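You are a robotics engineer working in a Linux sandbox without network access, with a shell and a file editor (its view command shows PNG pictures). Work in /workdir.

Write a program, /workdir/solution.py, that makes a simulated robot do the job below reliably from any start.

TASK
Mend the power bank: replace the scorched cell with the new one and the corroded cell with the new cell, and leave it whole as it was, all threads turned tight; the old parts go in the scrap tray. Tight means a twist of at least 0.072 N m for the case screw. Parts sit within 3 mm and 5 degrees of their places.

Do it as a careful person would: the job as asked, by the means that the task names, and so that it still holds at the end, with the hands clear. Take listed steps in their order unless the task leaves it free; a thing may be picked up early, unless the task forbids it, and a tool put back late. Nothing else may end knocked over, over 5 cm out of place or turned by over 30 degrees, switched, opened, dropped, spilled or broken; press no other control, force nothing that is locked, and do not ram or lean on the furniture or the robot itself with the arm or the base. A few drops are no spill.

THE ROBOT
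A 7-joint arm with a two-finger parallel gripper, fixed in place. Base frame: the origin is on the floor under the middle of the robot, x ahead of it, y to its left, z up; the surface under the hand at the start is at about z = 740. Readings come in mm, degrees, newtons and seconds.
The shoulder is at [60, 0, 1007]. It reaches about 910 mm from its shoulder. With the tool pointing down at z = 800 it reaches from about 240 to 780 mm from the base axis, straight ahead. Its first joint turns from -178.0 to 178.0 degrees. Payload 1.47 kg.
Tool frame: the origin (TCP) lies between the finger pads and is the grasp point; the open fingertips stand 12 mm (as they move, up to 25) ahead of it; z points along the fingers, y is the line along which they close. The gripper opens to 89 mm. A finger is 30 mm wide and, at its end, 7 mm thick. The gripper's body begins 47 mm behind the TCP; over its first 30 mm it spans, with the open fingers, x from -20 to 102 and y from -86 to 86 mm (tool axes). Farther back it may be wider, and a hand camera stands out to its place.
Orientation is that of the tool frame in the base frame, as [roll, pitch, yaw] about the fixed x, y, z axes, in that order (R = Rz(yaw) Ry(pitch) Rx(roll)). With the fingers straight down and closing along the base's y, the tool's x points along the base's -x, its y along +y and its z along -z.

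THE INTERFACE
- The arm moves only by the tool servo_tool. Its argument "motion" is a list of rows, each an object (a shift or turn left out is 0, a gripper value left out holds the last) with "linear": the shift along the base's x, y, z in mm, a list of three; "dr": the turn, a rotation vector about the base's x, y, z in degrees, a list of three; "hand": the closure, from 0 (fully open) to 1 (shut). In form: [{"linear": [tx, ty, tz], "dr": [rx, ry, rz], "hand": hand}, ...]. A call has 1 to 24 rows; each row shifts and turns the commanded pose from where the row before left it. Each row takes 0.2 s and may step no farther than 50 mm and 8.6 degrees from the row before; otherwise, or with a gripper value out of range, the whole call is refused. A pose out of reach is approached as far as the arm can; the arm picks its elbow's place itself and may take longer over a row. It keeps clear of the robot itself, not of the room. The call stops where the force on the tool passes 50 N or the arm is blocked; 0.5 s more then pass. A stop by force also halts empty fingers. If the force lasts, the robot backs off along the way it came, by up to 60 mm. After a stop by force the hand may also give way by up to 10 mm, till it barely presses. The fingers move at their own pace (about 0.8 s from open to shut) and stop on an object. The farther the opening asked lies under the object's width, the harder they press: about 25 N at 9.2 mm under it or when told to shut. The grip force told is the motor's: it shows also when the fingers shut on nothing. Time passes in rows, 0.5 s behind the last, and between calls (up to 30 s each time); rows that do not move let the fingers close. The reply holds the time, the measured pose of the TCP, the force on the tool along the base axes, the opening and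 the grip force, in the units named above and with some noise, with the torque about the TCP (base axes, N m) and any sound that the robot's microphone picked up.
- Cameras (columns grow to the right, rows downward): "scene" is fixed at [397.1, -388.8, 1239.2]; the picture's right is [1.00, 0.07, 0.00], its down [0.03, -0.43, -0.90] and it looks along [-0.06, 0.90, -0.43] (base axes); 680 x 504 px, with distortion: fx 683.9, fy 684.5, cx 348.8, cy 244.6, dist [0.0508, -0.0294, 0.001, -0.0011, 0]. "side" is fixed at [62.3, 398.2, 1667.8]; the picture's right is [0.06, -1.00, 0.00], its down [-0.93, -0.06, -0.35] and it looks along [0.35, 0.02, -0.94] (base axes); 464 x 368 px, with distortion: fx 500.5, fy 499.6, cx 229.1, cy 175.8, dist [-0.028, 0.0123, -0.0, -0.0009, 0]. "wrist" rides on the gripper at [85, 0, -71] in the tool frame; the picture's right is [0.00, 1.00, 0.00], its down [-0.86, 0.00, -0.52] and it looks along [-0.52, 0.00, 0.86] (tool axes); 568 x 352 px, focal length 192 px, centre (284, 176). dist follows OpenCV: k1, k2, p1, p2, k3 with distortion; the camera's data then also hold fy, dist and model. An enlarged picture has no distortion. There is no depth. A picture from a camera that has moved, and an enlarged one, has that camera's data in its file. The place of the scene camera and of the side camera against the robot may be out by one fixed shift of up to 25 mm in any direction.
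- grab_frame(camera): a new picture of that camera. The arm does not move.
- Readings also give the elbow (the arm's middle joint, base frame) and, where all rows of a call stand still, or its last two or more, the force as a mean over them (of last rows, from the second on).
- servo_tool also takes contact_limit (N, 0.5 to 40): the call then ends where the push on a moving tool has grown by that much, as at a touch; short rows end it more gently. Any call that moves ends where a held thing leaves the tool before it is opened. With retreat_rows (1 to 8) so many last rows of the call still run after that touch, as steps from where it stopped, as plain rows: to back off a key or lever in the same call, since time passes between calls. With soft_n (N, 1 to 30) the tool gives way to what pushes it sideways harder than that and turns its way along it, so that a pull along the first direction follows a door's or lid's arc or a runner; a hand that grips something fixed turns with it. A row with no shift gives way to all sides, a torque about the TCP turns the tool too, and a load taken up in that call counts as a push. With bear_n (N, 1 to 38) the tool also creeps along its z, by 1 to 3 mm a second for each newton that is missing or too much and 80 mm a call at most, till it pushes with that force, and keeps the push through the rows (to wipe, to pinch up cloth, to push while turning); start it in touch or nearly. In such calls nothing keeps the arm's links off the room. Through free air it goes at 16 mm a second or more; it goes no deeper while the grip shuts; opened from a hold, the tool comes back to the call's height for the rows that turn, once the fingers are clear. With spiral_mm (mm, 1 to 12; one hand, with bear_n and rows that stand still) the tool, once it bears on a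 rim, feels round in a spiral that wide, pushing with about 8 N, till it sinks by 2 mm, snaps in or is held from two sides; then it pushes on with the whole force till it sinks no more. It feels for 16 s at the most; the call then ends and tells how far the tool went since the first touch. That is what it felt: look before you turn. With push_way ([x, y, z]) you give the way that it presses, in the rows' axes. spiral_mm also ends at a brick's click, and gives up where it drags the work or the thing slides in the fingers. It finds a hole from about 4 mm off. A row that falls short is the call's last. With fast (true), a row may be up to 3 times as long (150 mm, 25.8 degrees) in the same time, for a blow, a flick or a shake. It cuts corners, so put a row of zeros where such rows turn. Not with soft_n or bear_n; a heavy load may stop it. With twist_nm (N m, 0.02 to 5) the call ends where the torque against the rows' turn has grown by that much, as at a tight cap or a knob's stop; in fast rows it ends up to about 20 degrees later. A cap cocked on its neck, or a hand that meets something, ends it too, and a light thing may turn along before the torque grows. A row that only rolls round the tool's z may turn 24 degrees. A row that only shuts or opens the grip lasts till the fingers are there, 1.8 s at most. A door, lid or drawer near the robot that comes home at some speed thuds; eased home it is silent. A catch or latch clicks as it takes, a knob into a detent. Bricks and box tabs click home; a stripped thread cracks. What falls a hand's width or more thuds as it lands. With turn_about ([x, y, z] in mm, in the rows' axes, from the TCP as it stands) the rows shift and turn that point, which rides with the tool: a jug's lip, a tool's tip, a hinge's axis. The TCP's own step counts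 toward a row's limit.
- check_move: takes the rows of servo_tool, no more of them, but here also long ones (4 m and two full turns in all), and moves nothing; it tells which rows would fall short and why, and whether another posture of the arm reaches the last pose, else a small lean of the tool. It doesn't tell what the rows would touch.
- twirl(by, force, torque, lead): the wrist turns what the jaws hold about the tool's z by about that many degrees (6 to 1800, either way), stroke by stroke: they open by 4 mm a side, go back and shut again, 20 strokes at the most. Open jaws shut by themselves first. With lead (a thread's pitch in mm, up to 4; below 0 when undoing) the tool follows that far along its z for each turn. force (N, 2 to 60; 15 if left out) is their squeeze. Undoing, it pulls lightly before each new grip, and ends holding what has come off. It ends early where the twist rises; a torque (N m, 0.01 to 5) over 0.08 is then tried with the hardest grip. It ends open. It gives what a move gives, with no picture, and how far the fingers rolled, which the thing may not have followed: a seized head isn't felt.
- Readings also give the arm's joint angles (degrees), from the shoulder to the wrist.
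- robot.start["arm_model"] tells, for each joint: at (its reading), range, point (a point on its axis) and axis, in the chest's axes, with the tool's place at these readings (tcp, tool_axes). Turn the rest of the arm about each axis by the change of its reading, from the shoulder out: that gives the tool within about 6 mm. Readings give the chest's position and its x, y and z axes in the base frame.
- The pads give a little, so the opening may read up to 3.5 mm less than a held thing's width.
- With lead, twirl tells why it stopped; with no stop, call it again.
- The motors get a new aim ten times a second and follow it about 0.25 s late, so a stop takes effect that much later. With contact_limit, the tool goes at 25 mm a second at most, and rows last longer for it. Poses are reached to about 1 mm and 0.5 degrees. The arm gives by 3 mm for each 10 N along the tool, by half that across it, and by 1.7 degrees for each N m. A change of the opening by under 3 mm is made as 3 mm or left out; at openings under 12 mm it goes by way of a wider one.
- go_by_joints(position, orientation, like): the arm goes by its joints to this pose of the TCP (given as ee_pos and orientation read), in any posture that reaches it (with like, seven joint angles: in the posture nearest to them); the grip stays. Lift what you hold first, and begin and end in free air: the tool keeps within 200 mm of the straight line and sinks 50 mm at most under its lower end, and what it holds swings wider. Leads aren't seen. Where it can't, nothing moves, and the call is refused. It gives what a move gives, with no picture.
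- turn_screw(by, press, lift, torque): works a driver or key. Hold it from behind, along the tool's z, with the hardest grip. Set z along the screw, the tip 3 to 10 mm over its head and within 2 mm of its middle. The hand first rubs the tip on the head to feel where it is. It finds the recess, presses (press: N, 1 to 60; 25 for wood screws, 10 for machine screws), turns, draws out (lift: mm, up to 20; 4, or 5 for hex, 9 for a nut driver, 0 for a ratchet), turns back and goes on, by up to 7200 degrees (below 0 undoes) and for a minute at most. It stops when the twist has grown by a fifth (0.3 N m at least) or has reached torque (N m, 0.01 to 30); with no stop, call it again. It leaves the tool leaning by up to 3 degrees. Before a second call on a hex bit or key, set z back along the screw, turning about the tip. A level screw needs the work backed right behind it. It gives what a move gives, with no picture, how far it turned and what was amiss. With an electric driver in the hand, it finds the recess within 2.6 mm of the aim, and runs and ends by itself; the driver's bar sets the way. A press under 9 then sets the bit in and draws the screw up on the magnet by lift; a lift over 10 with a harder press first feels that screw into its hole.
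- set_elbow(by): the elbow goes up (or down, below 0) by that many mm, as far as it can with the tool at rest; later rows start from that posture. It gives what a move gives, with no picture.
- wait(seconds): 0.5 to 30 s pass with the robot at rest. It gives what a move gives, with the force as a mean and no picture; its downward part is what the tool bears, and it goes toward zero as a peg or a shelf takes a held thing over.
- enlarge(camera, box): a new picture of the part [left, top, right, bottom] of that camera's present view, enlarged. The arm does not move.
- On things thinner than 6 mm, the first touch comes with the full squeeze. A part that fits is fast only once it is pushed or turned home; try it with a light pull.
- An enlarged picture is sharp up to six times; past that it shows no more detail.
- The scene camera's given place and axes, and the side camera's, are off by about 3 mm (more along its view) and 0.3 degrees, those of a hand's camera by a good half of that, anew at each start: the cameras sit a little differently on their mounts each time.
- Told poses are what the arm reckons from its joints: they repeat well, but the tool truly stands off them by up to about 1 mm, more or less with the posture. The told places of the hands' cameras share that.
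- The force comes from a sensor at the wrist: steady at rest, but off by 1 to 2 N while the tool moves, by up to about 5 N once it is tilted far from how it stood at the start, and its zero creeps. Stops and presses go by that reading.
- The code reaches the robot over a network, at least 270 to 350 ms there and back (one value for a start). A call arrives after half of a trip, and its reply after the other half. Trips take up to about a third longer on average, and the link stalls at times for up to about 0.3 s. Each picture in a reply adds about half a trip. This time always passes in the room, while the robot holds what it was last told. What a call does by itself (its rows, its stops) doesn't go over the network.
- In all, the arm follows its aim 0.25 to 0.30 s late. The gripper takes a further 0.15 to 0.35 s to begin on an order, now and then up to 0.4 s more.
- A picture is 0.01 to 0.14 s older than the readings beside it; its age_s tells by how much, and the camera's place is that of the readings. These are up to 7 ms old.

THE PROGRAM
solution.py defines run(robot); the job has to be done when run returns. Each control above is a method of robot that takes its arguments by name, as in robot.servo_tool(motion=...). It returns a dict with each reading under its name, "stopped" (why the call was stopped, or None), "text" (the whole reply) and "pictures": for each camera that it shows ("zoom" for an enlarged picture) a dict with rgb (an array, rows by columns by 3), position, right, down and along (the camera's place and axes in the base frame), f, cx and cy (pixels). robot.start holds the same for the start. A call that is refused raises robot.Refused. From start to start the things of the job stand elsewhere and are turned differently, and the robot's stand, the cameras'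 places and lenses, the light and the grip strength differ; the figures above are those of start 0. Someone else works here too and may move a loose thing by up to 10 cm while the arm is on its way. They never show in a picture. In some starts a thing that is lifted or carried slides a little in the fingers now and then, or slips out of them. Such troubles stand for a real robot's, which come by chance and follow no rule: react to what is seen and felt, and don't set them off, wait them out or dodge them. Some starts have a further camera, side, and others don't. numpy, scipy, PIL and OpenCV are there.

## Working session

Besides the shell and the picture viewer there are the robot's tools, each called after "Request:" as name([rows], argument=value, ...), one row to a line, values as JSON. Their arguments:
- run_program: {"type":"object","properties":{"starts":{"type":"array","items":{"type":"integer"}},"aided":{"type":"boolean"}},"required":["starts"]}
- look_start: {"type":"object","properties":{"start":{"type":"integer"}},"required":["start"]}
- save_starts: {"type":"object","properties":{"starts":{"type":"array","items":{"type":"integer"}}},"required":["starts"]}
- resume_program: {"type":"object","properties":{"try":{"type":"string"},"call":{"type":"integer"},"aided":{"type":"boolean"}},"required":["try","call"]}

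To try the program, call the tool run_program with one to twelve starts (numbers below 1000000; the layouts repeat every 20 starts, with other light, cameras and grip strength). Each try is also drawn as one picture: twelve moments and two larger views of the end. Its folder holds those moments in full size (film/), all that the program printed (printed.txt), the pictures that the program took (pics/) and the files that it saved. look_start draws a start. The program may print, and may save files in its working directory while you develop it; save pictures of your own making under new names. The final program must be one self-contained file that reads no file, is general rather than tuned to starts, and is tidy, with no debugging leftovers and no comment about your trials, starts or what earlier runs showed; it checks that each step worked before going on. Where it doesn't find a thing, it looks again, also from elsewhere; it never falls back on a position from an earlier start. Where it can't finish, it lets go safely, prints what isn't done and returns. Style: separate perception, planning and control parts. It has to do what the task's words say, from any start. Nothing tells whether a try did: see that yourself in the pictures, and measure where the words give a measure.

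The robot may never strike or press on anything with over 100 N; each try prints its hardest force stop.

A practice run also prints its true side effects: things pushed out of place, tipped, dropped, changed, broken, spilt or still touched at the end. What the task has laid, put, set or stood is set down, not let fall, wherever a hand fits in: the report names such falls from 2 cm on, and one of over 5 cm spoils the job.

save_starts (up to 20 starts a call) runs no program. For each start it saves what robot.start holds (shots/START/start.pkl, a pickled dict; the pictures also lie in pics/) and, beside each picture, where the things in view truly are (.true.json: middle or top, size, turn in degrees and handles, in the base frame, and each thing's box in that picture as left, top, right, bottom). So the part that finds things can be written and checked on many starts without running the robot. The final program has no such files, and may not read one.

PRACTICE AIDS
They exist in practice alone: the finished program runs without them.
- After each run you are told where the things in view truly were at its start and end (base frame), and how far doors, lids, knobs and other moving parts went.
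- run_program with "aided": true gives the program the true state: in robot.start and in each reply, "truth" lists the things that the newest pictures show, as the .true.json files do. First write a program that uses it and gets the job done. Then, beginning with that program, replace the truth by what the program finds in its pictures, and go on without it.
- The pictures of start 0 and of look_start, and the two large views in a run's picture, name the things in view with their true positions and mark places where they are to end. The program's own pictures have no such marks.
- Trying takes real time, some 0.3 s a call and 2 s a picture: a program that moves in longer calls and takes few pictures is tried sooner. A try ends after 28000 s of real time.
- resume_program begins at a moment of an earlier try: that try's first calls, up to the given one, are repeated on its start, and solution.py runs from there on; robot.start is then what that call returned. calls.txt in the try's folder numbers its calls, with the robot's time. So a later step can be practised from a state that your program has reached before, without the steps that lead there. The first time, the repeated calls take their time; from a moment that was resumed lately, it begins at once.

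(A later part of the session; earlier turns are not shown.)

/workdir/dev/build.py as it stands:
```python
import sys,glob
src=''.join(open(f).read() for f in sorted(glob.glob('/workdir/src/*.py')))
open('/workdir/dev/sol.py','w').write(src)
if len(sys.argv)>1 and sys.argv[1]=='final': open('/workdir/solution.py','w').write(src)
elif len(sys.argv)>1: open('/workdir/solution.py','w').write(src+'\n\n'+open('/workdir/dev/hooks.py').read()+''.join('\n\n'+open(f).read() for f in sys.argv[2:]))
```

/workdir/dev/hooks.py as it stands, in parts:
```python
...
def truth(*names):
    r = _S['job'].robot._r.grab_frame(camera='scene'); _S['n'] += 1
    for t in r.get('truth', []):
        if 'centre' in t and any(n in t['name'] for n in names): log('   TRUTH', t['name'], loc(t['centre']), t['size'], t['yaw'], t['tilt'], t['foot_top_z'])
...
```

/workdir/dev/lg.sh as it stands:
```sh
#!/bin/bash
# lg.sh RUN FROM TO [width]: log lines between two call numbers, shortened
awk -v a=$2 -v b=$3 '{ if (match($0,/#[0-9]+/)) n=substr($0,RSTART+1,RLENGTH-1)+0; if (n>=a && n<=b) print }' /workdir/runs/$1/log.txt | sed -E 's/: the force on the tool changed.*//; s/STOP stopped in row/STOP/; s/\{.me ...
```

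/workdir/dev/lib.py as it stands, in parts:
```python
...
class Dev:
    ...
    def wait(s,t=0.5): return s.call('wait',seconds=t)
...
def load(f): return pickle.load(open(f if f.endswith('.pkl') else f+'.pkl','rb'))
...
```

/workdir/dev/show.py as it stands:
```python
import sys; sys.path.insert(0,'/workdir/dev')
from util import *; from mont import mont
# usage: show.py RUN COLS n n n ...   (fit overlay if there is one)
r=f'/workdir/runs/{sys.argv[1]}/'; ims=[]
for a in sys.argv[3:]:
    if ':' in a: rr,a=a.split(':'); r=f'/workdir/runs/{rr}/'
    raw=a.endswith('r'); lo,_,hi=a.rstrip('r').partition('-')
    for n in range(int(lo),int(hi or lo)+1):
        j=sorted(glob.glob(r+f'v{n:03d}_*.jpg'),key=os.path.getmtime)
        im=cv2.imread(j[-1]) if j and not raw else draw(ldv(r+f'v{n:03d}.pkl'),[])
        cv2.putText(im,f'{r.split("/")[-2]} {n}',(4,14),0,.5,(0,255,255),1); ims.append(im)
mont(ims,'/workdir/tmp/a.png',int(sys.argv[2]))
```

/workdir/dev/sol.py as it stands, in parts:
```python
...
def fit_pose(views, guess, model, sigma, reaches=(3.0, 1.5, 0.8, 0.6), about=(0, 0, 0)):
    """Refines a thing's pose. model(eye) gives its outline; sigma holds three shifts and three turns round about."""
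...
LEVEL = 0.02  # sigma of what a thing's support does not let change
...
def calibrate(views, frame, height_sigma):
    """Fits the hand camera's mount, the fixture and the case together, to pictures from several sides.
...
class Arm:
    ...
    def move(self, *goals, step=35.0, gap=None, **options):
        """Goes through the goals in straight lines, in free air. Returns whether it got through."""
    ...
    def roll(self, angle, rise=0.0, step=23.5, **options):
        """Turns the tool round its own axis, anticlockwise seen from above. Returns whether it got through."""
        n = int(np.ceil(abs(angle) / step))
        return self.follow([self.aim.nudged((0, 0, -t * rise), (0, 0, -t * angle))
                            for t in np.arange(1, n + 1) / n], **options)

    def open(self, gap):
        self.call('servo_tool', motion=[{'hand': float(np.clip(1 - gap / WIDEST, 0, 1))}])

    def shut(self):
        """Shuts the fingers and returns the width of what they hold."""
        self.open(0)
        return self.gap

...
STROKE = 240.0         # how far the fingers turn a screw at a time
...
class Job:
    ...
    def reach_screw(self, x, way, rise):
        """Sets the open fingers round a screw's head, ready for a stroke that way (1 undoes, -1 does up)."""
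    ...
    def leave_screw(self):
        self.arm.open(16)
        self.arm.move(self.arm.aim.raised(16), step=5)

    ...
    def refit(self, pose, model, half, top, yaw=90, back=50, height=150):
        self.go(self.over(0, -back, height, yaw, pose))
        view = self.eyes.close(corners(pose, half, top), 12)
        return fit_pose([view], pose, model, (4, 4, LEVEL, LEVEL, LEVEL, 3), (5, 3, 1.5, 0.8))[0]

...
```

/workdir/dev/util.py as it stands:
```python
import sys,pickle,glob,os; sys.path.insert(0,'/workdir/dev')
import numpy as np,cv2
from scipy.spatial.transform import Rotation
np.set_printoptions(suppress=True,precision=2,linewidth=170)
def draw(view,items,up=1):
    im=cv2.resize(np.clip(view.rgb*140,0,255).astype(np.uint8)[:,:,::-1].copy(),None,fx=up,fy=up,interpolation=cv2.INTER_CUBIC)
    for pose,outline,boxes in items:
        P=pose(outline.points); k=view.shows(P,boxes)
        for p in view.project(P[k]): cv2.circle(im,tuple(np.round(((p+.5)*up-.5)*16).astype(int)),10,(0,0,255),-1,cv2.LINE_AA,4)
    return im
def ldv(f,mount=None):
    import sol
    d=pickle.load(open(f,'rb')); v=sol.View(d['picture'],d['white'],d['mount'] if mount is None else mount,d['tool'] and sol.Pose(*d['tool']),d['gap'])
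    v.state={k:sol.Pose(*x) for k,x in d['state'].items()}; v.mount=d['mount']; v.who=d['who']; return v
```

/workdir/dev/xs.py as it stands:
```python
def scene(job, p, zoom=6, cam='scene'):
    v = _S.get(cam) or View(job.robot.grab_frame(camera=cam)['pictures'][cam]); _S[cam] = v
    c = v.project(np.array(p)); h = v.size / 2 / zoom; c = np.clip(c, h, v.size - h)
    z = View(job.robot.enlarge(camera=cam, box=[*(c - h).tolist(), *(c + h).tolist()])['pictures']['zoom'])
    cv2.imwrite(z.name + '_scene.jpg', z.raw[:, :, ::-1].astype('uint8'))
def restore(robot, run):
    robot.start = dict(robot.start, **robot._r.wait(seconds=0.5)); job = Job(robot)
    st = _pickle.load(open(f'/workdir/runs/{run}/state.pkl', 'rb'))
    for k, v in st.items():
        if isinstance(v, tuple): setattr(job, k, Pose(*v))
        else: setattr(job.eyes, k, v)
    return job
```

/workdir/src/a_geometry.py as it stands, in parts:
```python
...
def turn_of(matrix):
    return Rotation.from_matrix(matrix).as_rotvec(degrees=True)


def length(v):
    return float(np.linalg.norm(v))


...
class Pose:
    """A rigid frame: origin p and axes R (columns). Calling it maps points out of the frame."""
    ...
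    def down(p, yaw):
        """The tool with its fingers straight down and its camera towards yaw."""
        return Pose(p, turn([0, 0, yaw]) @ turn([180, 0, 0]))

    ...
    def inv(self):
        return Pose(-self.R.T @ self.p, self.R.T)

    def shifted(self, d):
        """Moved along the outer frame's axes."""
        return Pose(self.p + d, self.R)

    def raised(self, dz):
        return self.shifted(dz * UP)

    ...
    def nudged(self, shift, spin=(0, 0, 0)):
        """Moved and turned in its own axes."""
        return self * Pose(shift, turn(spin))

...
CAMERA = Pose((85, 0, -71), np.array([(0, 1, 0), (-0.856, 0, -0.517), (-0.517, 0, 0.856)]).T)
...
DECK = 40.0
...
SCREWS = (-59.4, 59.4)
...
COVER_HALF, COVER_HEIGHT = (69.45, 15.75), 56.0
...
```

```bash
cd /workdir && cat dev/x3.py; cut -c1-190 runs/017_start0/log.txt | sed -E 's/ +/ /g' | tail -50; python3 - <<'E'
import json,glob
for s in (0,1,3):
    f=glob.glob(f'/workdir/shots/{s}/pics/*scene*.true.json') or glob.glob(f'/workdir/shots/{s}/*scene*.true.json')
    d=json.load(open(f[0])); d=d if isinstance(d,list) else d.get('things',d)
    print(s,[(t['name'],t.get('centre'),t.get('yaw')) for t in d if 'screw' in t['name']])
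E
```

```text
def _run0(robot):
    job = restore(robot, '016_start0'); arm = job.arm; eyes = job.eyes
    job.go(job.over(0, 0, 96 + 86, 90), 930); arm.feel(-10 * UP); reach = arm.tool.p[2] - job.case.p[2] - 96
    arm.move(arm.aim.raised(3)); tip = find_tip(eyes.close(arm.tool((0, 0, reach)), 18), reach); log('TIP', tip)
    tip[0] -= 0.8
    def above(sx, yaw, h):
        g = job.over(sx, 0, 100 + h, yaw); lean = turn_of(Rotation.align_vectors([[0, 0, 1]], [unit(tip)])[0].as_matrix())
        return g.nudged((0, 0, 0), lean).nudged(-tip)
    g = above(59.4, 90, 5); job.go(g, 935); arm.settle(g); eyes.close(arm.tool(tip), 10); scene(job, arm.tool(tip))
    for tq in (0.12, 0.2, 0.3, 0.45):
        r = arm.call('turn_screw', by=200, press=10, lift=4, torque=tq); log(r['text'][:700]); arm.forget_aim()
        eyes.close(arm.tool(tip), 10); scene(job, arm.tool(tip)); truth('case screw', 'driver')
        arm.move(arm.aim.raised(10)); g = above(59.4, 90, 5); job.go(g, 930)
    g = above(-59.4, 150, 3); job.go(g, 935); arm.settle(g); arm.feel(-8 * UP, 4); scene(job, arm.tool(tip))
    for k in range(14):
        a = arm.aim; c = a(tip); ok = arm.follow([a.swung((0, 0, -2.5 * t), c) for t in range(1, 5)], bear_n=10, twist_nm=0.12)
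        arm.forget_aim()
        if not ok: break
    scene(job, arm.tool(tip)); truth('case screw', 'driver'); arm.rest()
    arm.move(arm.aim.raised(15), step=3)
 TRUTH case screw [58.05 0.22 93.2 ] [9.0, 9.0, 14.0] -91.0 0 [826.0, 840.0]
 TRUTH stubby screwdriver [ 62.29 -2.62 145.2 ] [95.0, 36.0, 33.0] 26.0 82 [834.0, 936.0]
#26 143s move [ 61.29 -7.43 189. ] y42.4 t[ -0.9 -10.3] F [ 0.1 0.3 -0.8] T [-0.049, 0.021, 0.01] g 33.5 24.6 q7 43 
#27 146s move<go [ 59.11 0.71 186.7 ] y89.7 t[ 2.3 -4.8] F [ 0. 0. -0.7] T [0.007, -0.007, 0.01] g 33.5 24.8 q7 -6 
#28 163s [ 61.07 -8.77 178.6 ] y6.2 t[-3.6 -7.4] F [ 0. 0.7 -0.6] T [-0.007, -0.035, 0.01] g 33.5 24.6 q7 84 STOP the twist has grown {'turned': 26.0}
t: 162.8
ee_pos: [416.8, 314.5, 918.4]
orientation: [-173.0, -4.4, -38.7]
contact_force: [0.5, 0.5, -0.6]
ft_torque: [-0.03, -0.02, 0.01]
finger_gap: 33.5
grip_force: 24.6
joint angles: [28.9, -0.7, 13.7, 128.3, -4.4, 44.8, 83.9]
elbow: [96.0, 34.0, 1301.1]
chest position: [-0.1, -0.0, 1007.1]
chest axes: [[1.0, 0.0, 0.0], [0.0, 1.0, 0.0], [0.0, 0.0, 1.0]]
turned: 26.0
stopped: the twist has grown
 #29 pic v011 view<close f 1149 [568 352]
 #30 pic v012 scene f 4108 [680 507]
 TRUTH case screw [-61.45 -0.22 93.2 ] [9.0, 9.0, 14.0] -45.0 0 [826.0, 840.0]
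 TRUTH case screw [58.05 -1.2 93.2 ] [9.0, 9.0, 14.0] -125.0 0 [826.0, 840.0]
 TRUTH stubby screwdriver [ 62.28 -5.45 145.2 ] [95.0, 36.0, 33.0] 2.0 85 [834.0, 935.0]
#32 166s move [ 60.86 -8.7 188.9 ] y6.2 t[-3.6 -7.4] F [-0.1 0.1 -0.6] T [-0.021, -0.021, 0.0] g 33.5 24.5 q7 84 
#33 170s move<go [ 58.97 -0.14 186.9 ] y89.7 t[ 2.3 -5.1] F [-0.4 0.2 -0.5] T [-0.043, -0.056, 0.01] g 33.5 24.5 q7 -6 
#34 173s move<go [-59.75 0.2 184.8 ] y149.7 t[ 5.4 -0.4] F [ 0. 0.1 -0.7] T [-0.021, -0.007, 0.02] g 33.5 24.4 q7 -53 
#35 175s move<settle [-59.61 0.34 185.2 ] y150.2 t[ 5.4 -0.4] F [-0.4 0.1 -0.4] T [-0.021, -0.064, 0.01] g 33.5 24.4 q7 -54 
#36 178s feel [-59.26 0.13 182. ] y150.2 t[ 5.4 -0.4] F [0.1 0.1 0.7] T [-0.035, -0.007, 0.01] g 33.5 24.4 q7 -54 STOP stopped in row 10: the force on the tool changed by as much as was a
 #37 pic v013 scene f 4105 [680 507]
#38 180s [-60.6 1.62 179.9 ] y140.1 t[ 5.4 -1.6] F [-1.3 -1.6 8.2] T [-0.12, 0.106, 0.0] g 33.5 24.4 q7 -43 
#39 182s [-60.38 1.83 179.9 ] y130.4 t[ 4.9 -2.5] F [-0. -1.8 9.8] T [-0.156, -0.028, 0.01] g 33.5 25.5 q7 -33 
#40 183s [-60.03 1.62 179.9 ] y120.0 t[ 4.4 -3.4] F [ 0.8 -1.7 8.5] T [-0.163, -0.007, 0.02] g 33.5 25.0 q7 -22 
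#41 185s [-59.54 2.11 179.9 ] y110.2 t[ 4. -3.9] F [ 0.7 -1.8 10. ] T [-0.198, -0.014, 0.01] g 33.5 24.9 q7 -12 
#42 187s [-59.61 1.47 179.8 ] y100.0 t[ 3.1 -4.7] F [ 1.8 -1.1 8. ] T [-0.106, -0.134, 0.0] g 33.5 24.4 q7 -1 
#43 188s [-59.54 1.97 178.9 ] y90.2 t[ 2.3 -4.9] F [ 1.5 -1.1 8.2] T [-0.135, -0.077, 0.03] g 33.5 24.6 q7 10 
#44 190s [-59.11 1.69 178.9 ] y80.2 t[ 1.4 -5.2] F [ 1.3 -2.1 10. ] T [-0.198, -0.141, 0.08] g 33.5 24.7 q7 21 
#45 192s [-59.04 1.61 178.9 ] y70.4 t[ 0.4 -5.3] F [ 2. -3. 10.3] T [-0.34, -0.127, 0.17] g 33.5 24.1 q7 32 
#46 194s [-59.33 1.33 178.9 ] y60.5 t[-0.8 -5.2] F [ 2.2 -2.8 8.9] T [-0.283, -0.183, 0.22] g 33.5 24.4 q7 43 
#47 195s [-59.4 0.98 178.9 ] y50.5 t[-1.8 -5.1] F [ 2.3 -3.1 8.9] T [-0.326, -0.183, 0.27] g 33.5 24.6 q7 54 
#48 197s [-59.26 0.84 179. ] y40.9 t[-2.6 -4.9] F [ 3. -3.5 9.6] T [-0.404, -0.289, 0.33] g 33.5 24.7 q7 65 
#49 199s [-59.11 0.98 179. ] y31.0 t[-3.3 -4.3] F [ 2.9 -3.8 9.9] T [-0.347, -0.218, 0.39] g 33.5 24.9 q7 76 
#50 201s [-59.33 0.34 179. ] y20.9 t[-4.1 -3.9] F [ 2.7 -3.6 10.2] T [-0.375, -0.218, 0.44] g 33.5 24.5 q7 86 
#51 202s [-59.11 0.98 179.1 ] y10.9 t[-4.5 -2.7] F [ 2.7 -4.7 10.3] T [-0.403, -0.176, 0.53] g 33.5 24.6 q7 96 
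 #52 pic v014 scene f 4102 [680 507]
 TRUTH case screw [-61.45 1.2 93.2 ] [9.0, 9.0, 14.0] -118.0 1 [826.0, 840.0]
 TRUTH case screw [58.05 0.22 93.2 ] [9.0, 9.0, 14.0] -125.0 1 [826.0, 840.0]
 TRUTH stubby screwdriver [-56.5 1.89 145.2 ] [95.0, 36.0, 33.0] -36.0 84 [836.0, 934.0]
#54 205s rest [-59.04 1.19 179.1 ] y10.9 t[-4.4 -2.8] F [ 2.5 -4.2 10. ] T [-0.382, -0.183, 0.5] g 33.5 24.6 q7 97 {'mean force': [-1.24, -4.92, 10.03]}
#55 207s move [-59.12 -0.58 184.9 ] y10.3 t[-4.9 -2.8] F [ 2.1 -0.1 -6.3] T [-0.071, -0.254, 0.18] g 33.5 24.8 q7 97 
END 206.8
0 [('case screw', [336.0, 406.0, 833.0], -45.0), ('case screw', [420.0, 322.0, 833.0], -45.0), ('stubby screwdriver', [578.0, 214.0, 792.0], -3.0)]
1 [('case screw', [513.0, 371.0, 833.0], -45.0), ('case screw', [597.0, 287.0, 833.0], -45.0)]
3 [('case screw', [478.0, 265.0, 833.0], -45.0), ('case screw', [562.0, 181.0, 833.0], -45.0), ('stubby screwdriver', [719.0, 72.0, 792.0], -3.0)]
```

```bash
cd /workdir && dev/lg.sh 018_start3 18 50 150; head -32 runs/013_start0/log.txt | cut -c1-150 | head -8; grep -h "case screw" runs/00[3-4]_start0/log.txt | head -12
```

```text
#18 39s move<reach_screw<undo_screw [-59.68 0.49 123.6] y73.9 t[-0.1 -0.2] F [-0.1 -0.2 0.] Tz 0.0 g 14.7 0.0 
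#19 41s move<reach_screw<undo_screw [-59.76 0.42 121.2] y73.9 t[-0.1 -0.2] F [-0.2 -0.2 0.1] Tz 0.0 g 14.7 0.1 
#20 42s move<settle<reach_screw [-59.83 0.2 121.1] y73.9 t[-0.3 0.1] F [-0.3 -0.3 0.3] Tz -0.01 g 14.7 0.1 
#21 44s move<settle<reach_screw [-59.76 -0.15 121.4] y73.9 t[-0.3 0.2] F [-0.1 0. 0.] Tz -0.01 g 14.7 0.1 
#22 46s roll<reach_screw<undo_screw [-59.12 0.06 122.] y-46.5 t[-0.1 -0.1] F [-0.4 0.2 0.] Tz 0.0 g 14.7 0.1 
#23 48s open<shut<undo_screw [-58.84 0.06 121.9] y-46.3 t[-0.1 0.] F [1. 0.6 0.1] Tz -0.01 g 8.8 22.6 M[0.49, -0.13, -0.05]
#24 51s roll<undo_screw [-60.11 0.06 122.4] y-166.1 t[-0.2 -0.] F [-0.3 0.3 0.3] Tz -0.01 g 8.8 23.1 
#25 53s open<undo_screw [-60.04 -0.01 122.4] y-166.2 t[-0.2 -0.] F [-0.1 -0.3 -0.1] Tz -0.01 g 14.7 0.1 M[-0.12, 0.15, -0.17]
#26 56s roll<undo_screw [-59.47 -0.29 122.] y-46.3 t[-0. -0.1] F [0.2 -0.5 -0.1] Tz 0.0 g 14.7 0.1 
#27 58s open<shut<undo_screw [-58.98 -0.08 122.1] y-46.3 t[0.1 -0.2] F [1.3 0.6 0.1] Tz 0.0 g 8.8 22.6 M[0.53, -0.18, -0.11]
#28 61s roll<undo_screw [-59.83 -0.08 122.5] y-166.1 t[-0.1 -0.2] F [-1. 1.1 0.5] Tz -0.01 g 8.8 23.3 
#29 63s open<undo_screw [-59.83 -0.08 121.4] y-166.2 t[-0. -0.3] F [-0.2 -0.2 -0.1] Tz -0.01 g 14.7 0.0 M[-0.3, 0.37, 0.42]
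#30 66s roll<undo_screw [-58.98 -0.08 121.5] y-46.3 t[0.1 -0.1] F [-0.1 0. -0.2] Tz 0.0 g 14.7 0.0 
#31 67s open<shut<undo_screw [-59.33 0.27 121.4] y-46.0 t[0.1 -0.1] F [0.5 0.5 -0.2] Tz -0.01 g 8.8 23.4 M[0.19, 0.09, -0.18]
#32 70s roll<undo_screw [-59.54 0.49 122.2] y-166.2 t[0. -0.1] F [-0.1 0.4 -0.1] Tz 0.01 g 8.8 22.6 
#33 72s open<undo_screw [-59.47 0.42 122.] y-166.3 t[0. -0.1] F [-0.1 -0.2 -0.1] Tz 0.0 g 14.7 0.1 M[-0.16, 0.11, -0.05]
#34 75s roll<undo_screw [-58.84 0.2 121.4] y-46.6 t[-0.1 -0.3] F [-0.4 -0.3 0.] Tz 0.0 g 14.7 0.1 
#35 77s open<shut<undo_screw [-58.77 0.27 121.2] y-46.3 t[-0.2 -0.2] F [0.8 0.5 -0.1] Tz 0.0 g 8.8 23.0 M[0.48, -0.04, 0.05]
#36 80s roll<undo_screw [-60.04 0.28 122.2] y-166.0 t[-0.1 -0.2] F [-0.1 0.3 -0.2] Tz 0.01 g 8.8 23.4 
#37 81s open<undo_screw [-60.04 0.13 122.2] y-166.1 t[-0.1 -0.2] F [-0.1 -0.2 -0.1] Tz 0.0 g 14.7 0.0 M[-0.08, 0.03, -0.08]
#38 84s roll<undo_screw [-59.26 -0.08 121.7] y-46.5 t[-0.1 -0.1] F [-0.1 -0.1 -0.1] Tz -0.01 g 14.7 0.1 
#39 86s open<shut<undo_screw [-58.84 0.06 121.7] y-46.3 t[-0.1 -0.1] F [1.1 0.1 -0.2] Tz 0.0 g 8.8 23.1 M[0.4, -0.3, -0.1]
#40 90s roll<undo_screw [-59.69 -0.08 122.3] y-166.1 t[-0.4 -0.1] F [-1.1 0.4 -0.1] Tz 0.0 g 8.8 22.9 
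#41 91s open<undo_screw [-59.69 -0.08 122.3] y-166.2 t[-0.3 0.] F [-0.3 -0.1 -0.1] Tz 0.0 g 15.0 0.0 M[-0.32, 0.51, -0.11]
#42 94s roll<undo_screw [-59.05 0.13 121.9] y-46.6 t[-0.2 0.1] F [0.1 -0.4 -0.2] Tz 0.0 g 15.0 0.0 
#43 96s open<shut<undo_screw [-59.19 0.27 122.1] y-46.4 t[-0.3 0.] F [1.3 0.7 0.1] Tz 0.01 g 8.8 22.7 M[0.58, -0.12, -0.05]
#44 99s roll<undo_screw [-59.97 0.35 122.5] y-166.2 t[-0.3 -0.1] F [-0.1 0.4 2.] Tz 0.0 g 8.8 23.0 
#45 101s open<undo_screw [-59.97 0.06 121.8] y-166.3 t[-0.3 -0.1] F [-0.3 -0.3 0.] Tz -0.01 g 15.0 0.0 M[-0.13, 0.16, 0.46]
#46 104s roll<undo_screw [-59.83 0.35 121.5] y-46.3 t[-0.4 -0.1] F [-0.1 -0.2 -0.3] Tz 0.01 g 15.0 0.1 
#47 106s open<shut<undo_screw [-59.19 -0.01 122.] y-46.2 t[-0.4 -0.1] F [0.9 0.4 0.1] Tz 0.02 g 8.8 22.6 M[0.3, -0.15, -0.02]
#48 109s roll<undo_screw [-59.76 0.13 122.4] y-166.0 t[-0.2 0.] F [-0. -0.1 0.2] Tz -0.01 g 8.8 22.8 
#49 110s open<undo_screw [-59.76 0.13 122.1] y-166.1 t[-0.2 0.] F [-0.1 -0.3 -0.2] Tz 0.0 g 15.0 0.0 M[-0.18, -0.04, -0.23]
#50 114s roll<undo_screw [-59.33 -0.57 121.6] y-46.4 t[-0.2 -0.2] F [-0.1 -0.6 -0.4] Tz 0.01 g 14.7 0.1 
rel t 507.1 69 p [ 59.5  -0.1 861.2] [-180.0, -0.1, 167.6] F [0.1 0.8 1.1] T [-0.07, 0.09, 0.03] gap 14.4 0.0  
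hand1.000 t 508.7 70 p [ 59.5  -0.3 861.1] [-180.0, -0.1, 167.6] F [-0.   0.7  0.3] T [-0.07, 0.08, 0.02] gap 9.0 24.7  {'mean force': [0.54, 0.55, 0.
tw0.04 t 513.0 73 p [ 59.4  -0.3 861.1] [180.0, 0.0, 133.8] F [-0.   0.6  0.3] T [-0.08, 0.07, 0.0] gap 9.0 25.3 stopped in row 12: the torque grew by
    case screw [204.3  28.7 767. ] [9.0, 9.0, 14.0] -72.0 0 [760.0, 774.0]
    case screw [ 59.3  -0.3 833. ] [9.0, 9.0, 14.0] 29.0 0 [826.0, 840.0]
stopped in row 12: the torque grew by the amount asked; the commanded pose is now the measured one
tw0.06 t 515.0 75 p [ 59.7  -0.3 861.1] [-180.0, -0.1, 129.5] F [-0.   0.7  0.1] T [-0.08, 0.07, 0.0] gap 9.0 24.6 stopped in row 3: the torque grew b
    case screw [204.3  28.7 767. ] [9.0, 9.0, 14.0] -72.0 0 [760.0, 774.0]
    case screw [-59.5  -0.3 834. ] [9.0, 9.0, 14.0] -89.0 0 [827.0, 841.0]
    case screw [ 59.3  -0.3 833. ] [9.0, 9.0, 14.0] -45.0 0 [826.0, 840.0]
    case screw [-59.5  -0.3 836. ] [9.0, 9.0, 14.0] -175.0 0 [829.0, 843.0]
    case screw [ 59.3  -0.3 833. ] [9.0, 9.0, 14.0] -45.0 0 [826.0, 840.0]
    case screw [-59.5  -0.3 837. ] [9.0, 9.0, 14.0] -177.0 0 [830.0, 844.0]
    case screw [ 59.3  -0.3 833. ] [9.0, 9.0, 14.0] -45.0 0 [826.0, 840.0]
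    case screw [-58.8  -1.  843. ] [9.0, 9.0, 14.0] 43.0 2 [836.0, 850.0]
    case screw [ 59.3  -0.3 833. ] [9.0, 9.0, 14.0] -45.0 0 [826.0, 840.0]
```

```bash
cd /workdir && cat >> dev/xs.py <<'E'
def restore_pic(robot, run, name):
    robot.start = dict(robot.start, **robot._r.wait(seconds=0.5)); job = Job(robot)
    d = _pickle.load(open(f'/workdir/runs/{run}/{name}.pkl', 'rb'))
    for k, v in d['state'].items(): setattr(job, k, Pose(*v))
    job.eyes.mount, job.eyes.white = d['mount'], d['white']
    return job
E
cat > dev/x4.py <<'E'
def _run0(robot):
    job = restore_pic(robot, '018_start3', 'v031'); arm = job.arm; eyes = job.eyes
    job.case = job.refit(job.case.raised(DECK), cover_outline, COVER_HALF, COVER_HEIGHT, height=120).raised(-DECK)
    for x in SCREWS:
        job.reach_screw(x, -1, 3.0); base = arm.aim.p[2] - 3.0
        for k in range(14):
            if k: arm.open(15); arm.roll(STROKE, base + max(0.9, 3.0 - 0.53 * k) - arm.aim.p[2])
            f0 = arm.force
            arm.shut()
            arm.roll(-STROKE, -0.3, step=23.5 if k < 11 else 12)
            d = (arm.force - f0) * [1, 1, 0]
            if k >= 7: truth('case screw')
            if length(d) > 1: arm.aim = arm.aim.shifted(-0.12 * d); 
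            arm.open(15)
            if length(d) > 1: arm.move(arm.aim.shifted(0.24 * d))
        job.leave_screw()
    truth('case screw')
E
sed -i 's/            if length(d) > 1: arm.aim = arm.aim.shifted(-0.12 \* d); //; s/0.24 \* d/0.15 * d/; s/if k: arm.open(15); arm.roll/if k: arm.roll/' dev/x4.py; python3 dev/build.py dev dev/xs.py dev/x4.py
```

```text
(no output)
```

Request:
resume_program(try="018_start3", call=267, aided=true)

```text
start 3: the program ran to its end; ended at 890 s after 156 calls; force stops 0; side effects: none; picture: runs/019_start3/film.png
truly, at the start (base frame, mm): lower case middle [520.0, 223.0, 789.0], turned -45.0 degrees; circuit board middle [520.0, 223.0, 824.0], turned -45.0 degrees; top cover middle [520.0, 223.0, 808.0], turned -45.0 degrees; cell middle [655.0, 47.0, 776.0], turned -45.0 degrees; cell middle [698.0, 5.0, 776.0], turned -45.0 degrees; case screw middle [478.0, 265.0, 833.0], turned -45.0 degrees; case screw middle [562.0, 181.0, 833.0], turned -45.0 degrees; scrap tray top [361.0, 444.0, 742.0], turned -57.0 degrees; scrap tray middle [361.0, 444.0, 755.0], turned -57.0 degrees; stubby screwdriver middle [719.0, 72.0, 792.0], turned -3.0 degrees
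truly, at the end (base frame, mm): lower case middle [520.0, 222.0, 789.0], turned -45.0 degrees; circuit board middle [432.0, 224.0, 747.0], turned -45.0 degrees; top cover middle [520.0, 222.0, 808.0], turned -45.0 degrees; cell middle [490.0, 253.0, 782.0], turned -45.0 degrees; cell middle [504.0, 237.0, 782.0], turned 45.0 degrees; cell middle [535.0, 207.0, 782.0], turned 45.0 degrees; cell middle [549.0, 192.0, 782.0], turned -45.0 degrees; case screw middle [478.0, 265.0, 833.0], turned -165.0 degrees; case screw middle [562.0, 180.0, 833.0], turned -156.0 degrees; scorched cell middle [345.0, 464.0, 774.0], turned -45.0 degrees; corroded cell middle [374.0, 422.0, 774.0], turned -45.0 degrees; scrap tray top [361.0, 444.0, 742.0], turned -57.0 degrees; stubby screwdriver middle [719.0, 72.0, 792.0], turned -3.0 degrees; leaflet middle [735.0, 413.0, 873.0], turned -35.0 degrees; scrap tray middle [361.0, 444.0, 755.0], turned -57.0 degrees
```

```bash
cd /workdir && dev/lg.sh 019_start3 0 400 140 | grep -E "roll .*g [89]|TRUTH" | awk '/TRUTH/{printf " | %s %s", $6,$10; next}{printf "\n%s",$0}' | cut -c1-170
```

```text
#12 606s roll [-59.12 -0.08 123.4] y-44.3 t[-0. 0.1] F [2.5 -0.1 0.] Tz 0.0 g 9.1 22.5 
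#17 616s roll [-59.05 0.13 123.] y-43.9 t[0.1 -0.1] F [2.1 -0.4 -0.2] Tz 0.0 g 9.1 23.0 
#22 627s roll [-59.33 0.56 123.4] y-43.9 t[0.1 0.] F [-0.3 0.1 -0.4] Tz -0.01 g 8.8 23.3 
#26 637s roll [-58.7 0.2 122.7] y-43.8 t[0.3 -0.1] F [-0.1 0.3 0.8] Tz -0.02 g 8.8 22.5 
#30 647s roll [-59.19 0.56 121.9] y-44.2 t[0.1 0.] F [-0.1 0. 0.3] Tz -0.02 g 8.8 23.4 
#34 656s roll [-58.84 0.2 122.] y-44.0 t[0.1 -0.3] F [1.4 0.4 -0.2] Tz -0.01 g 8.8 22.6 
#39 667s roll [-59.12 1.19 121.9] y-44.2 t[0.1 0.1] F [-0.2 -0.1 -0.1] Tz -0.02 g 8.8 23.3 
#43 676s roll [-58.84 0.49 121.8] y-44.0 t[0.1 0.1] F [0.1 0.1 -0.1] Tz 0.0 g 8.8 22.9  | 93.3] 92.0 | 98.3] -158.0
#48 686s roll [-58.76 0.7 121.8] y-44.2 t[0.1 0.] F [-0.1 0.1 -0.1] Tz 0.01 g 8.8 22.6  | 93.3] -148.0 | 98.3] -158.0
#53 696s roll [-58.62 0.84 121.6] y-43.9 t[0.1 0.] F [0. 0.1 -0.2] Tz 0.0 g 8.8 22.7  | 93.3] -167.0 | 98.3] -158.0
#58 706s roll [-58.84 0.49 121.6] y-44.1 t[0.1 -0.1] F [0. 0.1 0.] Tz 0.03 g 8.8 23.3  | 93.3] -168.0 | 98.3] -158.0 | 93.3] -167.0 | 98.3] -158.0
#68 729s roll [-58.77 0.56 122.4] y60.1 t[0.1 -0.2] F [-2.6 -0.9 -0.1] Tz -0.02 g 8.8 22.7  | 94.3] -169.0 | 98.3] -159.0 | 93.3] -164.0 | 98.3] -158.0
#86 764s roll [60.66 -0.24 124.] y-7.9 t[-0.4 0.2] F [3.4 0.8 0.7] Tz -0.01 g 8.8 22.4 
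#91 775s roll [60.24 0.32 123.3] y-8.0 t[-0.4 0.4] F [2.6 -0.2 0.3] Tz -0.01 g 8.8 23.0 
#96 786s roll [59.96 0.47 122.5] y-7.8 t[-0.2 0.2] F [1.8 -0.2 0.2] Tz 0.0 g 8.8 23.4 
#101 796s roll [60.1 0.32 122.7] y-8.0 t[0.1 -0.] F [1.7 1. 0.2] Tz -0.02 g 8.8 22.8 
#106 807s roll [60.1 0.61 121.4] y-7.9 t[0. 0.3] F [-0.4 0.6 0.1] Tz -0.02 g 8.8 22.9 
#111 818s roll [60.38 0.89 121.6] y-7.8 t[0. 0.3] F [0.1 0.5 0.2] Tz -0.02 g 8.8 22.8 
#115 827s roll [60.03 0.96 121.8] y-7.7 t[-0.1 0.] F [-0.1 0.1 0.] Tz 0.0 g 8.8 23.2 
#119 837s roll [60.1 0.47 121.4] y-7.9 t[0. 0.1] F [0.6 0.1 0.2] Tz -0.02 g 8.8 22.9  | 93.3] -165.0 | 93.3] 86.0
#124 847s roll [60.1 0.75 122.1] y-7.8 t[0.1 -0.1] F [-0.1 0.4 0.1] Tz -0.03 g 8.8 22.3  | 93.3] -165.0 | 93.3] -153.0 | 93.3] -165.0 | 93.3] -156.0 | 93.3] -165.0 | 93.3
```

```bash
cd /workdir && tail -22 runs/018_start2/log.txt | cut -c1-200 | sed -E 's/ +/ /g' | head -14; python3 dev/show.py 018_start2 3 33-34 018_start3:33-34 018_start0:34 018_start14:34
```

```text
#331 719s rest<pick [245.07 33.9 86.1 ] y100.7 t[ 0. -0.1] F [-0.4 0.1 -0.3] T [-0.028, -0.028, 0.03] g 34.4 24.9 q7 -40 {'mean force': [-0.23, 0.3, -0.26]}
#332 721s move<pick [245.28 34.11 92. ] y100.7 t[ 0. -0.1] F [-0.3 0.4 -0.9] T [-0.071, -0.028, 0.02] g 34.0 24.7 q7 -40 
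#333 722s rest<pick [245.14 34.11 91.9 ] y100.7 t[ 0. -0.1] F [-0.2 0.2 -1. ] T [-0.049, -0.021, 0.02] g 34.0 23.9 q7 -40 {'mean force': [0.03, 0.4, -0.94]}
#334 724s move<pick [245.56 33.97 128.1 ] y100.7 t[ 0. -0.1] F [-0.4 0.1 -1.2] T [-0.042, -0.042, 0.02] g 34.0 24.9 q7 -40 
#335 728s move<go [ -0.28 0.69 183.9 ] y90.1 t[-0.1 0.1] F [-0.2 0.1 -0.8] T [-0.021, -0.021, 0.03] g 34.0 24.5 q7 -3 
#336 732s feel [ -0.21 0.9 177.8 ] y90.1 t[-0.1 0.1] F [-0.4 -0. -0.2] T [0.0, -0.057, 0.05] g 34.0 24.3 q7 -3 STOP stopped in row 13: the force on the tool changed by as much as was asked; the c
#337 733s move [ -0.28 0.55 180.5 ] y90.1 t[-0.1 0.1] F [-0.4 0.1 -0.9] T [-0.028, -0.042, 0.04] g 34.0 25.1 q7 -3 
 #338 pic v034 view<close f 1149 [568 352]
 > find_tip None
Traceback (most recent call last):
 File "solution.py", line 1161, in run
 try: _run0(_Robot(robot))
 ~~~~~^^^^^^^^^^^^^^^
 File "solution.py", line 1097, in run
```

View /workdir/tmp/a.png

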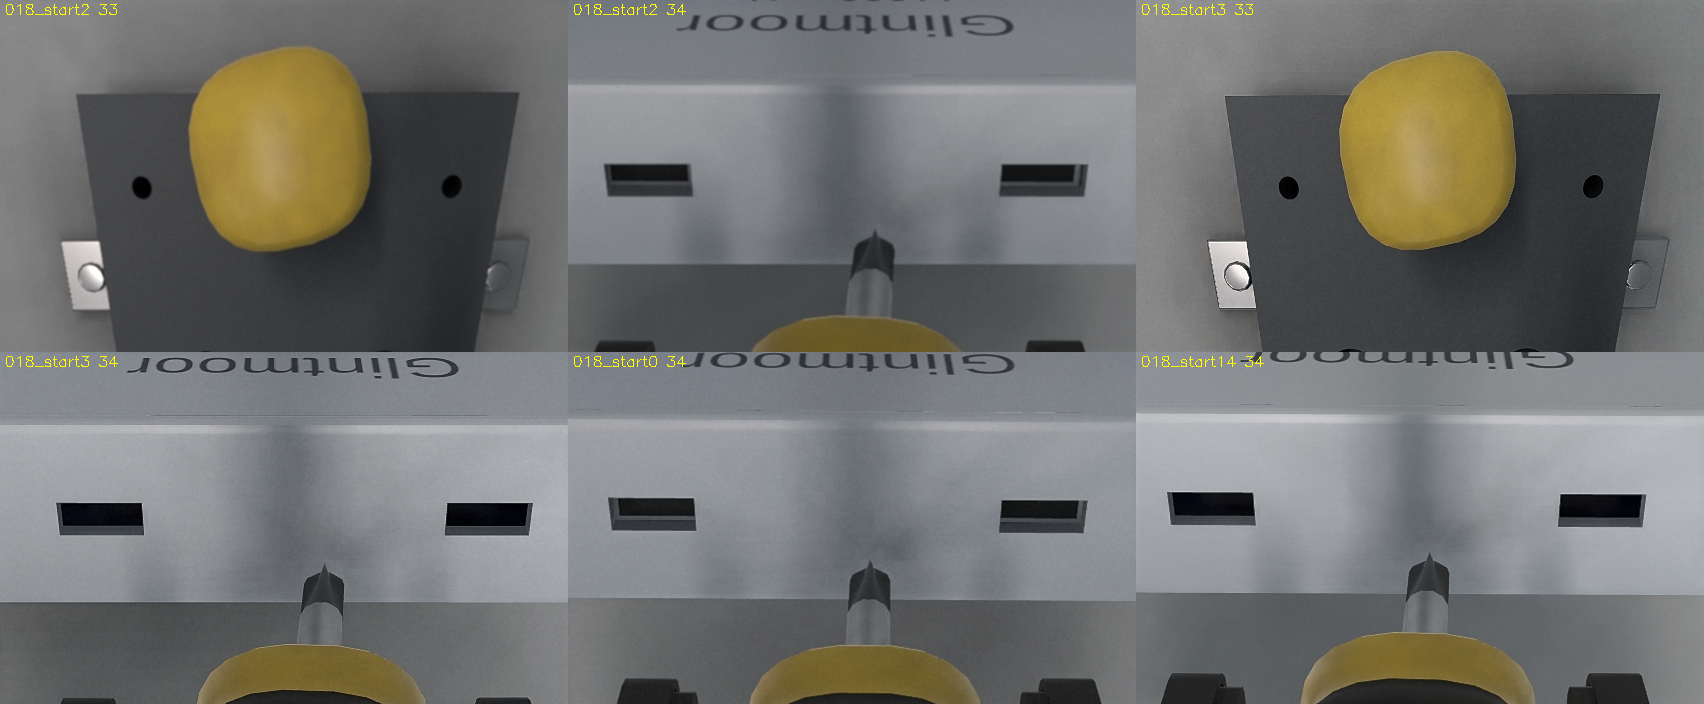

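```bash
cd /workdir && python3 dev/build.py && cat > tmp/cal.py <<'E'
import sys; sys.path.insert(0,'/workdir/dev')
from util import *; import sol; from sol import *
for run in ('018_start0','018_start1','018_start3','018_start14','018_start10','018_start2'):
    fs=sorted(glob.glob(f'/workdir/runs/{run}/v*.pkl')); vs=[ldv(f) for f in fs[:14]]
    cal=[v for v in vs if 'measure' in v.who]; ref=[v for v in vs if 'refit' in v.who][0]
    print(run,'mount',ref.mount)
    case=ref.state['case']
    for v in cal+[ref]:
        v.camera=v.told.nudged(ref.mount[:3],ref.mount[3:])
        rel=(v.tool*CAMERA).inv()*v.told
        p,s=fit_pose([v],case.raised(DECK),cover_outline,(4,4,LEVEL,LEVEL,LEVEL,3),(5,3,1.5,.8))
        print('   ',v.who[:18],'yaw %.0f'%(case.inv()*v.tool).yaw,'rel',rel.p,turn_of(rel.R),'c',v.centre,'f %.0f'%v.f,'cover',case.inv()(p.p),'%.2f'%s)
E
python3 tmp/cal.py; grep "fit calibrate" runs/018_start{0,1,3}/log.txt | cut -c1-220
```

```text
018_start0 mount [-0.35 -0.14  0.68 -0.13 -0.15 -0.09]
    view<close<measure yaw 90 rel [ 0.88 -0.88 -0.47] [ 0.01  0.04 -0.05] c [282.7 250.9] f 600 cover [ 0.09  0.   40.  ] 0.98
    view<close<measure yaw 180 rel [0.96 0.55 0.45] [-0.02  0.01 -0.01] c [285.  238.3] f 365 cover [-0.1 -0.  40. ] 1.00
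    view<close<measure yaw -0 rel [-1.56 -0.92 -0.44] [ 0.05  0.12 -0.08] c [284.7 239.2] f 364 cover [ 0.    0.01 40.  ] 1.00
    view<close<refit yaw 90 rel [ 1.1  -0.85 -0.46] [-0.02 -0.02 -0.06] c [284.5 310.8] f 434 cover [ 1.08  0.63 40.  ] 1.00
018_start1 mount [ 0.39 -0.63  2.03 -0.39 -0.13 -0.09]
    view<close<measure yaw 90 rel [ 1.06 -0.25  0.26] [ 0.02  0.14 -0.03] c [284.  251.7] f 599 cover [-0.03 -0.03 40.  ] 0.99
    view<close<measure yaw 180 rel [-0.26  0.87  0.59] [-0.04  0.01 -0.1 ] c [285.1 237.8] f 364 cover [-0.26  0.02 40.  ] 0.99
    view<close<measure yaw -0 rel [-0.03 -1.44 -0.23] [-0.02  0.14 -0.16] c [284.7 236. ] f 366 cover [ 0.13  0.01 40.  ] 1.00
    view<close<refit yaw 90 rel [ 1.27 -0.18  0.46] [-0.01  0.14 -0.07] c [281.2 312.1] f 437 cover [ 1.13 -0.19 39.99] 0.99
018_start3 mount [-0.86 -2.01 -1.08 -0.23 -0.15 -0.08]
    view<close<measure yaw 90 rel [-1.54  1.03  0.51] [-0.05  0.14  0.1 ] c [284.4 250.3] f 598 cover [-0.02  0.04 40.  ] 0.99
    view<close<measure yaw -180 rel [-1.34 -1.32  0.13] [-0.12 -0.09 -0.03] c [283.9 237.7] f 365 cover [ 0.03 -0.01 40.  ] 1.00
    view<close<measure yaw 0 rel [1.31 0.54 0.74] [0.13 0.05 0.  ] c [282.3 239.2] f 364 cover [ 0.   -0.01 40.  ] 1.00
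    view<close<refit yaw 90 rel [-0.67  0.58  0.99] [-0.06  0.11  0.07] c [280.2 311.4] f 437 cover [-1.09 -0.07 40.  ] 1.00
018_start14 mount [ 0.96  0.42  0.55 -0.23  0.12  0.06]
    view<close<measure yaw 90 rel [1.22 0.74 0.75] [ 0.06  0.04 -0.09] c [284.8 250.2] f 599 cover [-0.03 -0.   40.  ] 0.99
    view<close<measure yaw -180 rel [-0.83  0.37  0.92] [-0.02  0.04 -0.04] c [284.  237.8] f 364 cover [-0.04  0.   40.  ] 1.00
    view<close<measure yaw -0 rel [ 0.92 -1.34 -0.63] [-0.05  0.03 -0.14] c [283.5 238.7] f 364 cover [ 0.06  0.01 40.  ] 1.00
    view<close<refit yaw 90 rel [1.25 0.84 0.74] [ 0.07  0.02 -0.16] c [280.9 312.3] f 436 cover [-0.28 -0.4  39.99] 0.99
018_start10 mount [-0.74  1.47  0.38 -0.22  0.05  0.04]
    view<close<measure yaw 90 rel [0.08 0.68 0.36] [ 0.04 -0.03  0.02] c [284.  252.6] f 599 cover [-0.04  0.07 40.  ] 0.99
    view<close<measure yaw 180 rel [-0.89  0.21  0.19] [ 0.01 -0.    0.08] c [283.7 238.4] f 365 cover [ 0.11 -0.01 40.  ] 1.00
    view<close<measure yaw -0 rel [ 0.87 -0.68  0.52] [-0.02  0.03 -0.04] c [284.8 238.3] f 365 cover [-0.01 -0.02 40.  ] 1.00
    view<close<refit yaw 90 rel [0.26 0.66 0.76] [ 0.01 -0.05  0.02] c [283.3 310.8] f 436 cover [-0.08 -0.34 40.  ] 1.00
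018_start2 mount [ 1.07 -1.27  2.84 -0.2   0.02 -0.01]
    view<close<measure yaw 90 rel [-0.66 -1.36 -0.47] [0.03 0.06 0.06] c [283.2 251.2] f 600 cover [ 0.01 -0.01 40.  ] 0.99
    view<close<measure yaw -180 rel [ 1.78 -0.83  0.09] [-0.05 -0.06  0.05] c [283.2 237.8] f 364 cover [-0.1   0.01 40.  ] 1.00
    view<close<measure yaw 0 rel [-1.6   0.53  0.56] [ 0.09  0.04 -0.05] c [282.7 239.1] f 365 cover [ 0.03  0.   40.  ] 1.00
    view<close<refit yaw 90 rel [-0.99 -1.43 -0.46] [-0.03  0.12 -0.03] c [286.9 310.8] f 438 cover [-0.4  -0.08 40.  ] 1.00
runs/018_start0/log.txt:  fit calibrate<measure ['v006', 'v007', 'v008'] x [-0.34  0.06  0.35 -0.13 -0.15 -0.09 -1.18  0.21  0.28  0.01  0.05  0.06 -0.01] share 1.00
runs/018_start0/log.txt:  fit calibrate<measure ['v006', 'v007', 'v008'] x [-0.35 -0.14  0.68 -0.13 -0.15 -0.09 -0.    0.    0.    0.    0.05  0.06 -0.01] share 1.00
runs/018_start1/log.txt:  fit calibrate<measure ['v006', 'v007', 'v008'] x [ 0.4   0.01  0.96 -0.39 -0.13 -0.09 -1.29 -2.1   0.94  0.01 -0.    0.06 -0.02] share 0.99
runs/018_start1/log.txt:  fit calibrate<measure ['v006', 'v007', 'v008'] x [ 0.39 -0.63  2.03 -0.39 -0.13 -0.09 -0.   -0.    0.    0.   -0.    0.06 -0.02] share 0.99
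runs/018_start3/log.txt:  fit calibrate<measure ['v006', 'v007', 'v008'] x [-0.86 -1.89 -1.24 -0.22 -0.16 -0.08 -1.13  2.57 -0.12 -0.01 -0.1   0.14  0.01] share 1.00
runs/018_start3/log.txt:  fit calibrate<measure ['v006', 'v007', 'v008'] x [-0.86 -2.01 -1.08 -0.23 -0.15 -0.08  0.03  0.    0.   -0.   -0.13  0.13  0.01] share 1.00
```

```bash
cd /workdir && cat > tmp/cal2.py <<'E'
import sys; sys.path.insert(0,'/workdir/dev')
from util import *; import sol; from sol import *
for run in ('018_start0','018_start3','018_start14','018_start10','018_start2'):
    fs=sorted(glob.glob(f'/workdir/runs/{run}/v*.pkl')); vs=[ldv(f) for f in fs]
    for v in vs:
        if v.tool: v.told=v.tool*CAMERA
    cal=[v for v in vs if 'measure' in v.who]; ref=[v for v in vs if 'refit' in v.who][0]
    mount,fix,case,share=calibrate(cal,ref.state['fixture'],LEVEL)
    print(run,'mount',mount,'fix shift',ref.state['fixture'].inv()(fix.p),share)
    for v in vs:
        if v.tool: v.camera=v.told.nudged(mount[:3],mount[3:])
    for v in cal+[ref]:
        p,s=fit_pose([v],case.raised(DECK),cover_outline,(4,4,LEVEL,LEVEL,LEVEL,3),(5,3,1.5,.8))
        print('   ',v.who[:18],'yaw %.0f'%(case.inv()*v.tool).yaw,'cover',case.inv()(p.p),'%.2f'%s)
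    hs=[v for v in vs if 'in_hand' in v.who]
    for v in hs:
        if v.gap>30: held,model,ab=Pose.down((0,0,55),180).inv(),cover_outline,(0,0,40)
        elif v.gap>15: held,model,ab=Pose.down((0,0,70),0).inv(),cell_outline,(0,0,55)
        elif v.gap>5: held,model,ab=Pose.down((0,0,28.3),180).inv(),board_outline,(0,0,5)
        else: continue
        p,s=fit_pose([v],v.tool*held,model,(3,3,3,.5,3,.5),about=np.array(ab)); d=held.inv()*v.tool.inv()*p
        print('    in hand',v.gap,d(ab)-ab,turn_of(d.R),'%.2f'%s)
E
python3 tmp/cal2.py; python3 -c "
import json; print(json.load(open('/workdir/runs/018_start0/pics/011_zoom.json')))" | cut -c1-900
```

```text
018_start0 mount [-0.52  0.15  0.67 -0.01 -0.13 -0.07] fix shift [-1.02 -1.07  0.  ] 0.9960526315789474
    view<close<measure yaw 90 cover [ 0.03  0.07 40.  ] 0.98
    view<close<measure yaw 180 cover [ 0.12 -0.01 40.  ] 1.00
    view<close<measure yaw -0 cover [-0.1  -0.02 40.  ] 1.00
    view<close<refit yaw 90 cover [ 1.07  0.79 40.  ] 1.00
{'position': [441.5, 423.7, 980.6], 'right': [0.7116, -0.7026, 0.0002], 'down': [-0.601, -0.6084, 0.5183], 'along': [-0.364, -0.3689, -0.8552], 'f': 599.5, 'cx': 283.2, 'cy': 251.4, 'age_s': 0.029}Traceback (most recent call last):
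  File "/workdir/tmp/cal2.py", line 17, in <module>
    if v.gap>30: held,model,ab=Pose.down((0,0,55),180).inv(),cover_outline,(0,0,40)
       ^^^^^
AttributeError: 'View' object has no attribute 'gap'
```

```bash
cd /workdir && sed -i "s/v.who=d\['who'\]; return v/v.who=d['who']; v.gap=d['gap']; return v/" dev/util.py && python3 tmp/cal2.py
```

```text
018_start0 mount [-0.52  0.15  0.67 -0.01 -0.13 -0.07] fix shift [-1.02 -1.07  0.  ] 0.9960526315789474
    view<close<measure yaw 90 cover [ 0.03  0.07 40.  ] 0.98
    view<close<measure yaw 180 cover [ 0.12 -0.01 40.  ] 1.00
    view<close<measure yaw -0 cover [-0.1  -0.02 40.  ] 1.00
    view<close<refit yaw 90 cover [ 1.07  0.79 40.  ] 1.00
    in hand 32.0 [-0.91  0.   -0.44] [-0.04 -0.22 -0.22] 0.98
    in hand 14.0 [-1.38 -0.13  1.23] [-0.04  0.62 -0.04] 0.94
    in hand 16.0 [-1.51  0.02 -0.24] [ 0.57  0.96 -0.  ] 0.87
    in hand 14.0 [-1.08 -0.09  0.34] [ 0.03  0.62 -0.01] 0.94
    in hand 32.0 [-0.68 -0.03 -0.21] [-0.04 -0.34  0.03] 0.94
018_start3 mount [-0.93 -2.13 -0.65 -0.16 -0.16 -0.1 ] fix shift [0.45 1.62 0.  ] 0.9789750328515112
    view<close<measure yaw 90 cover [ 0.34  0.12 40.  ] 0.99
    view<close<measure yaw -180 cover [ 0.06 -0.02 40.  ] 1.00
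    view<close<measure yaw 0 cover [-0.11 -0.01 40.  ] 1.00
    view<close<refit yaw 90 cover [-1.48 -0.44 40.  ] 1.00
    in hand 31.8 [ 0.89  0.01 -0.19] [ 0.01 -0.17  0.09] 1.00
    in hand 14.0 [0.7  0.13 0.82] [0.06 0.42 0.03] 0.93
    in hand 16.1 [ 0.4   0.02 -1.29] [-0.41  0.94  0.01] 0.92
    in hand 16.1 [ 0.9   0.03 -0.94] [-0.51  1.05  0.  ] 0.89
    in hand 31.8 [ 0.23 -0.01 -3.7 ] [-0.   -0.25  0.16] 1.00
018_start14 mount [ 1.11  0.45  0.76 -0.15  0.12  0.04] fix shift [-1.09  0.81  0.  ] 0.9986842105263158
    view<close<measure yaw 90 cover [-0.15  0.07 40.  ] 0.99
    view<close<measure yaw -180 cover [ 0.25 -0.01 40.  ] 1.00
    view<close<measure yaw 0 cover [ 0.02 -0.01 40.  ] 1.00
    view<close<refit yaw 90 cover [-0.24 -0.25 39.99] 0.99
    in hand 32.0 [-0.36 -0.08 -0.83] [ 0.02 -0.35 -0.05] 0.99
    in hand 14.1 [-0.63 -0.01  1.33] [0.03 0.37 0.  ] 0.92
    in hand 16.0 [-0.72  0.43 -1.02] [-0.04 -2.83 -0.  ] 0.68
    in hand 32.0 [-0.72 -0.06 -0.71] [ 0.04 -0.26 -0.06] 0.98
018_start10 mount [-0.78  1.19  0.87 -0.22  0.08  0.05] fix shift [-0.21  0.91 -0.  ] 0.975
    view<close<measure yaw 90 cover [ 0.27  0.09 40.  ] 0.99
    view<close<measure yaw 180 cover [ 0.03 -0.01 40.  ] 1.00
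    view<close<measure yaw -0 cover [-0.04 -0.   40.  ] 1.00
    view<close<refit yaw 90 cover [ 0.12 -0.3  40.  ] 1.00
    in hand 32.0 [-0.4   0.04 -0.74] [ 0.01 -0.14  0.09] 0.98
    in hand 14.0 [-0.1   0.11  0.92] [0.07 0.52 0.23] 0.93
    in hand 16.0 [-0.32 -0.11 -1.87] [ 0.48  1.03 -0.01] 0.97
    in hand 16.0 [ 0.07 -0.1  -1.9 ] [ 0.03  1.21 -0.  ] 0.97
    in hand 14.0 [-0.75  0.07 -0.18] [-0.01  0.71 -0.03] 0.95
    in hand 32.0 [-0.17  0.08 -0.84] [-0.   -0.67 -0.08] 0.98
018_start2 mount [ 1.1  -1.2   3.21 -0.12  0.03 -0.01] fix shift [ 0.42 -1.55  0.  ] 0.9973684210526316
    view<close<measure yaw 90 cover [ 0.04  0.   40.  ] 0.99
    view<close<measure yaw -180 cover [-0.03 -0.   40.  ] 1.00
    view<close<measure yaw 0 cover [-0.01  0.   40.  ] 1.00
    view<close<refit yaw 90 cover [-0.14 -0.01 40.  ] 1.00
    in hand 31.9 [0.74 0.13 0.39] [ 0.04 -0.29 -0.17] 0.93
    in hand 13.9 [ 0.7  -0.1   1.53] [-0.02  0.7   0.02] 0.91
    in hand 16.1 [-1.73  0.01 -0.06] [-0.13  0.63  0.  ] 0.86
    in hand 16.1 [-1.86 -0.05 -0.55] [-0.41  0.35  0.  ] 0.80
    in hand 13.9 [0.99 0.07 0.93] [-0.01  0.6  -0.08] 0.93
    in hand 31.9 [ 0.4   0.1  -0.04] [ 0.1  -0.09 -0.  ] 0.93
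```

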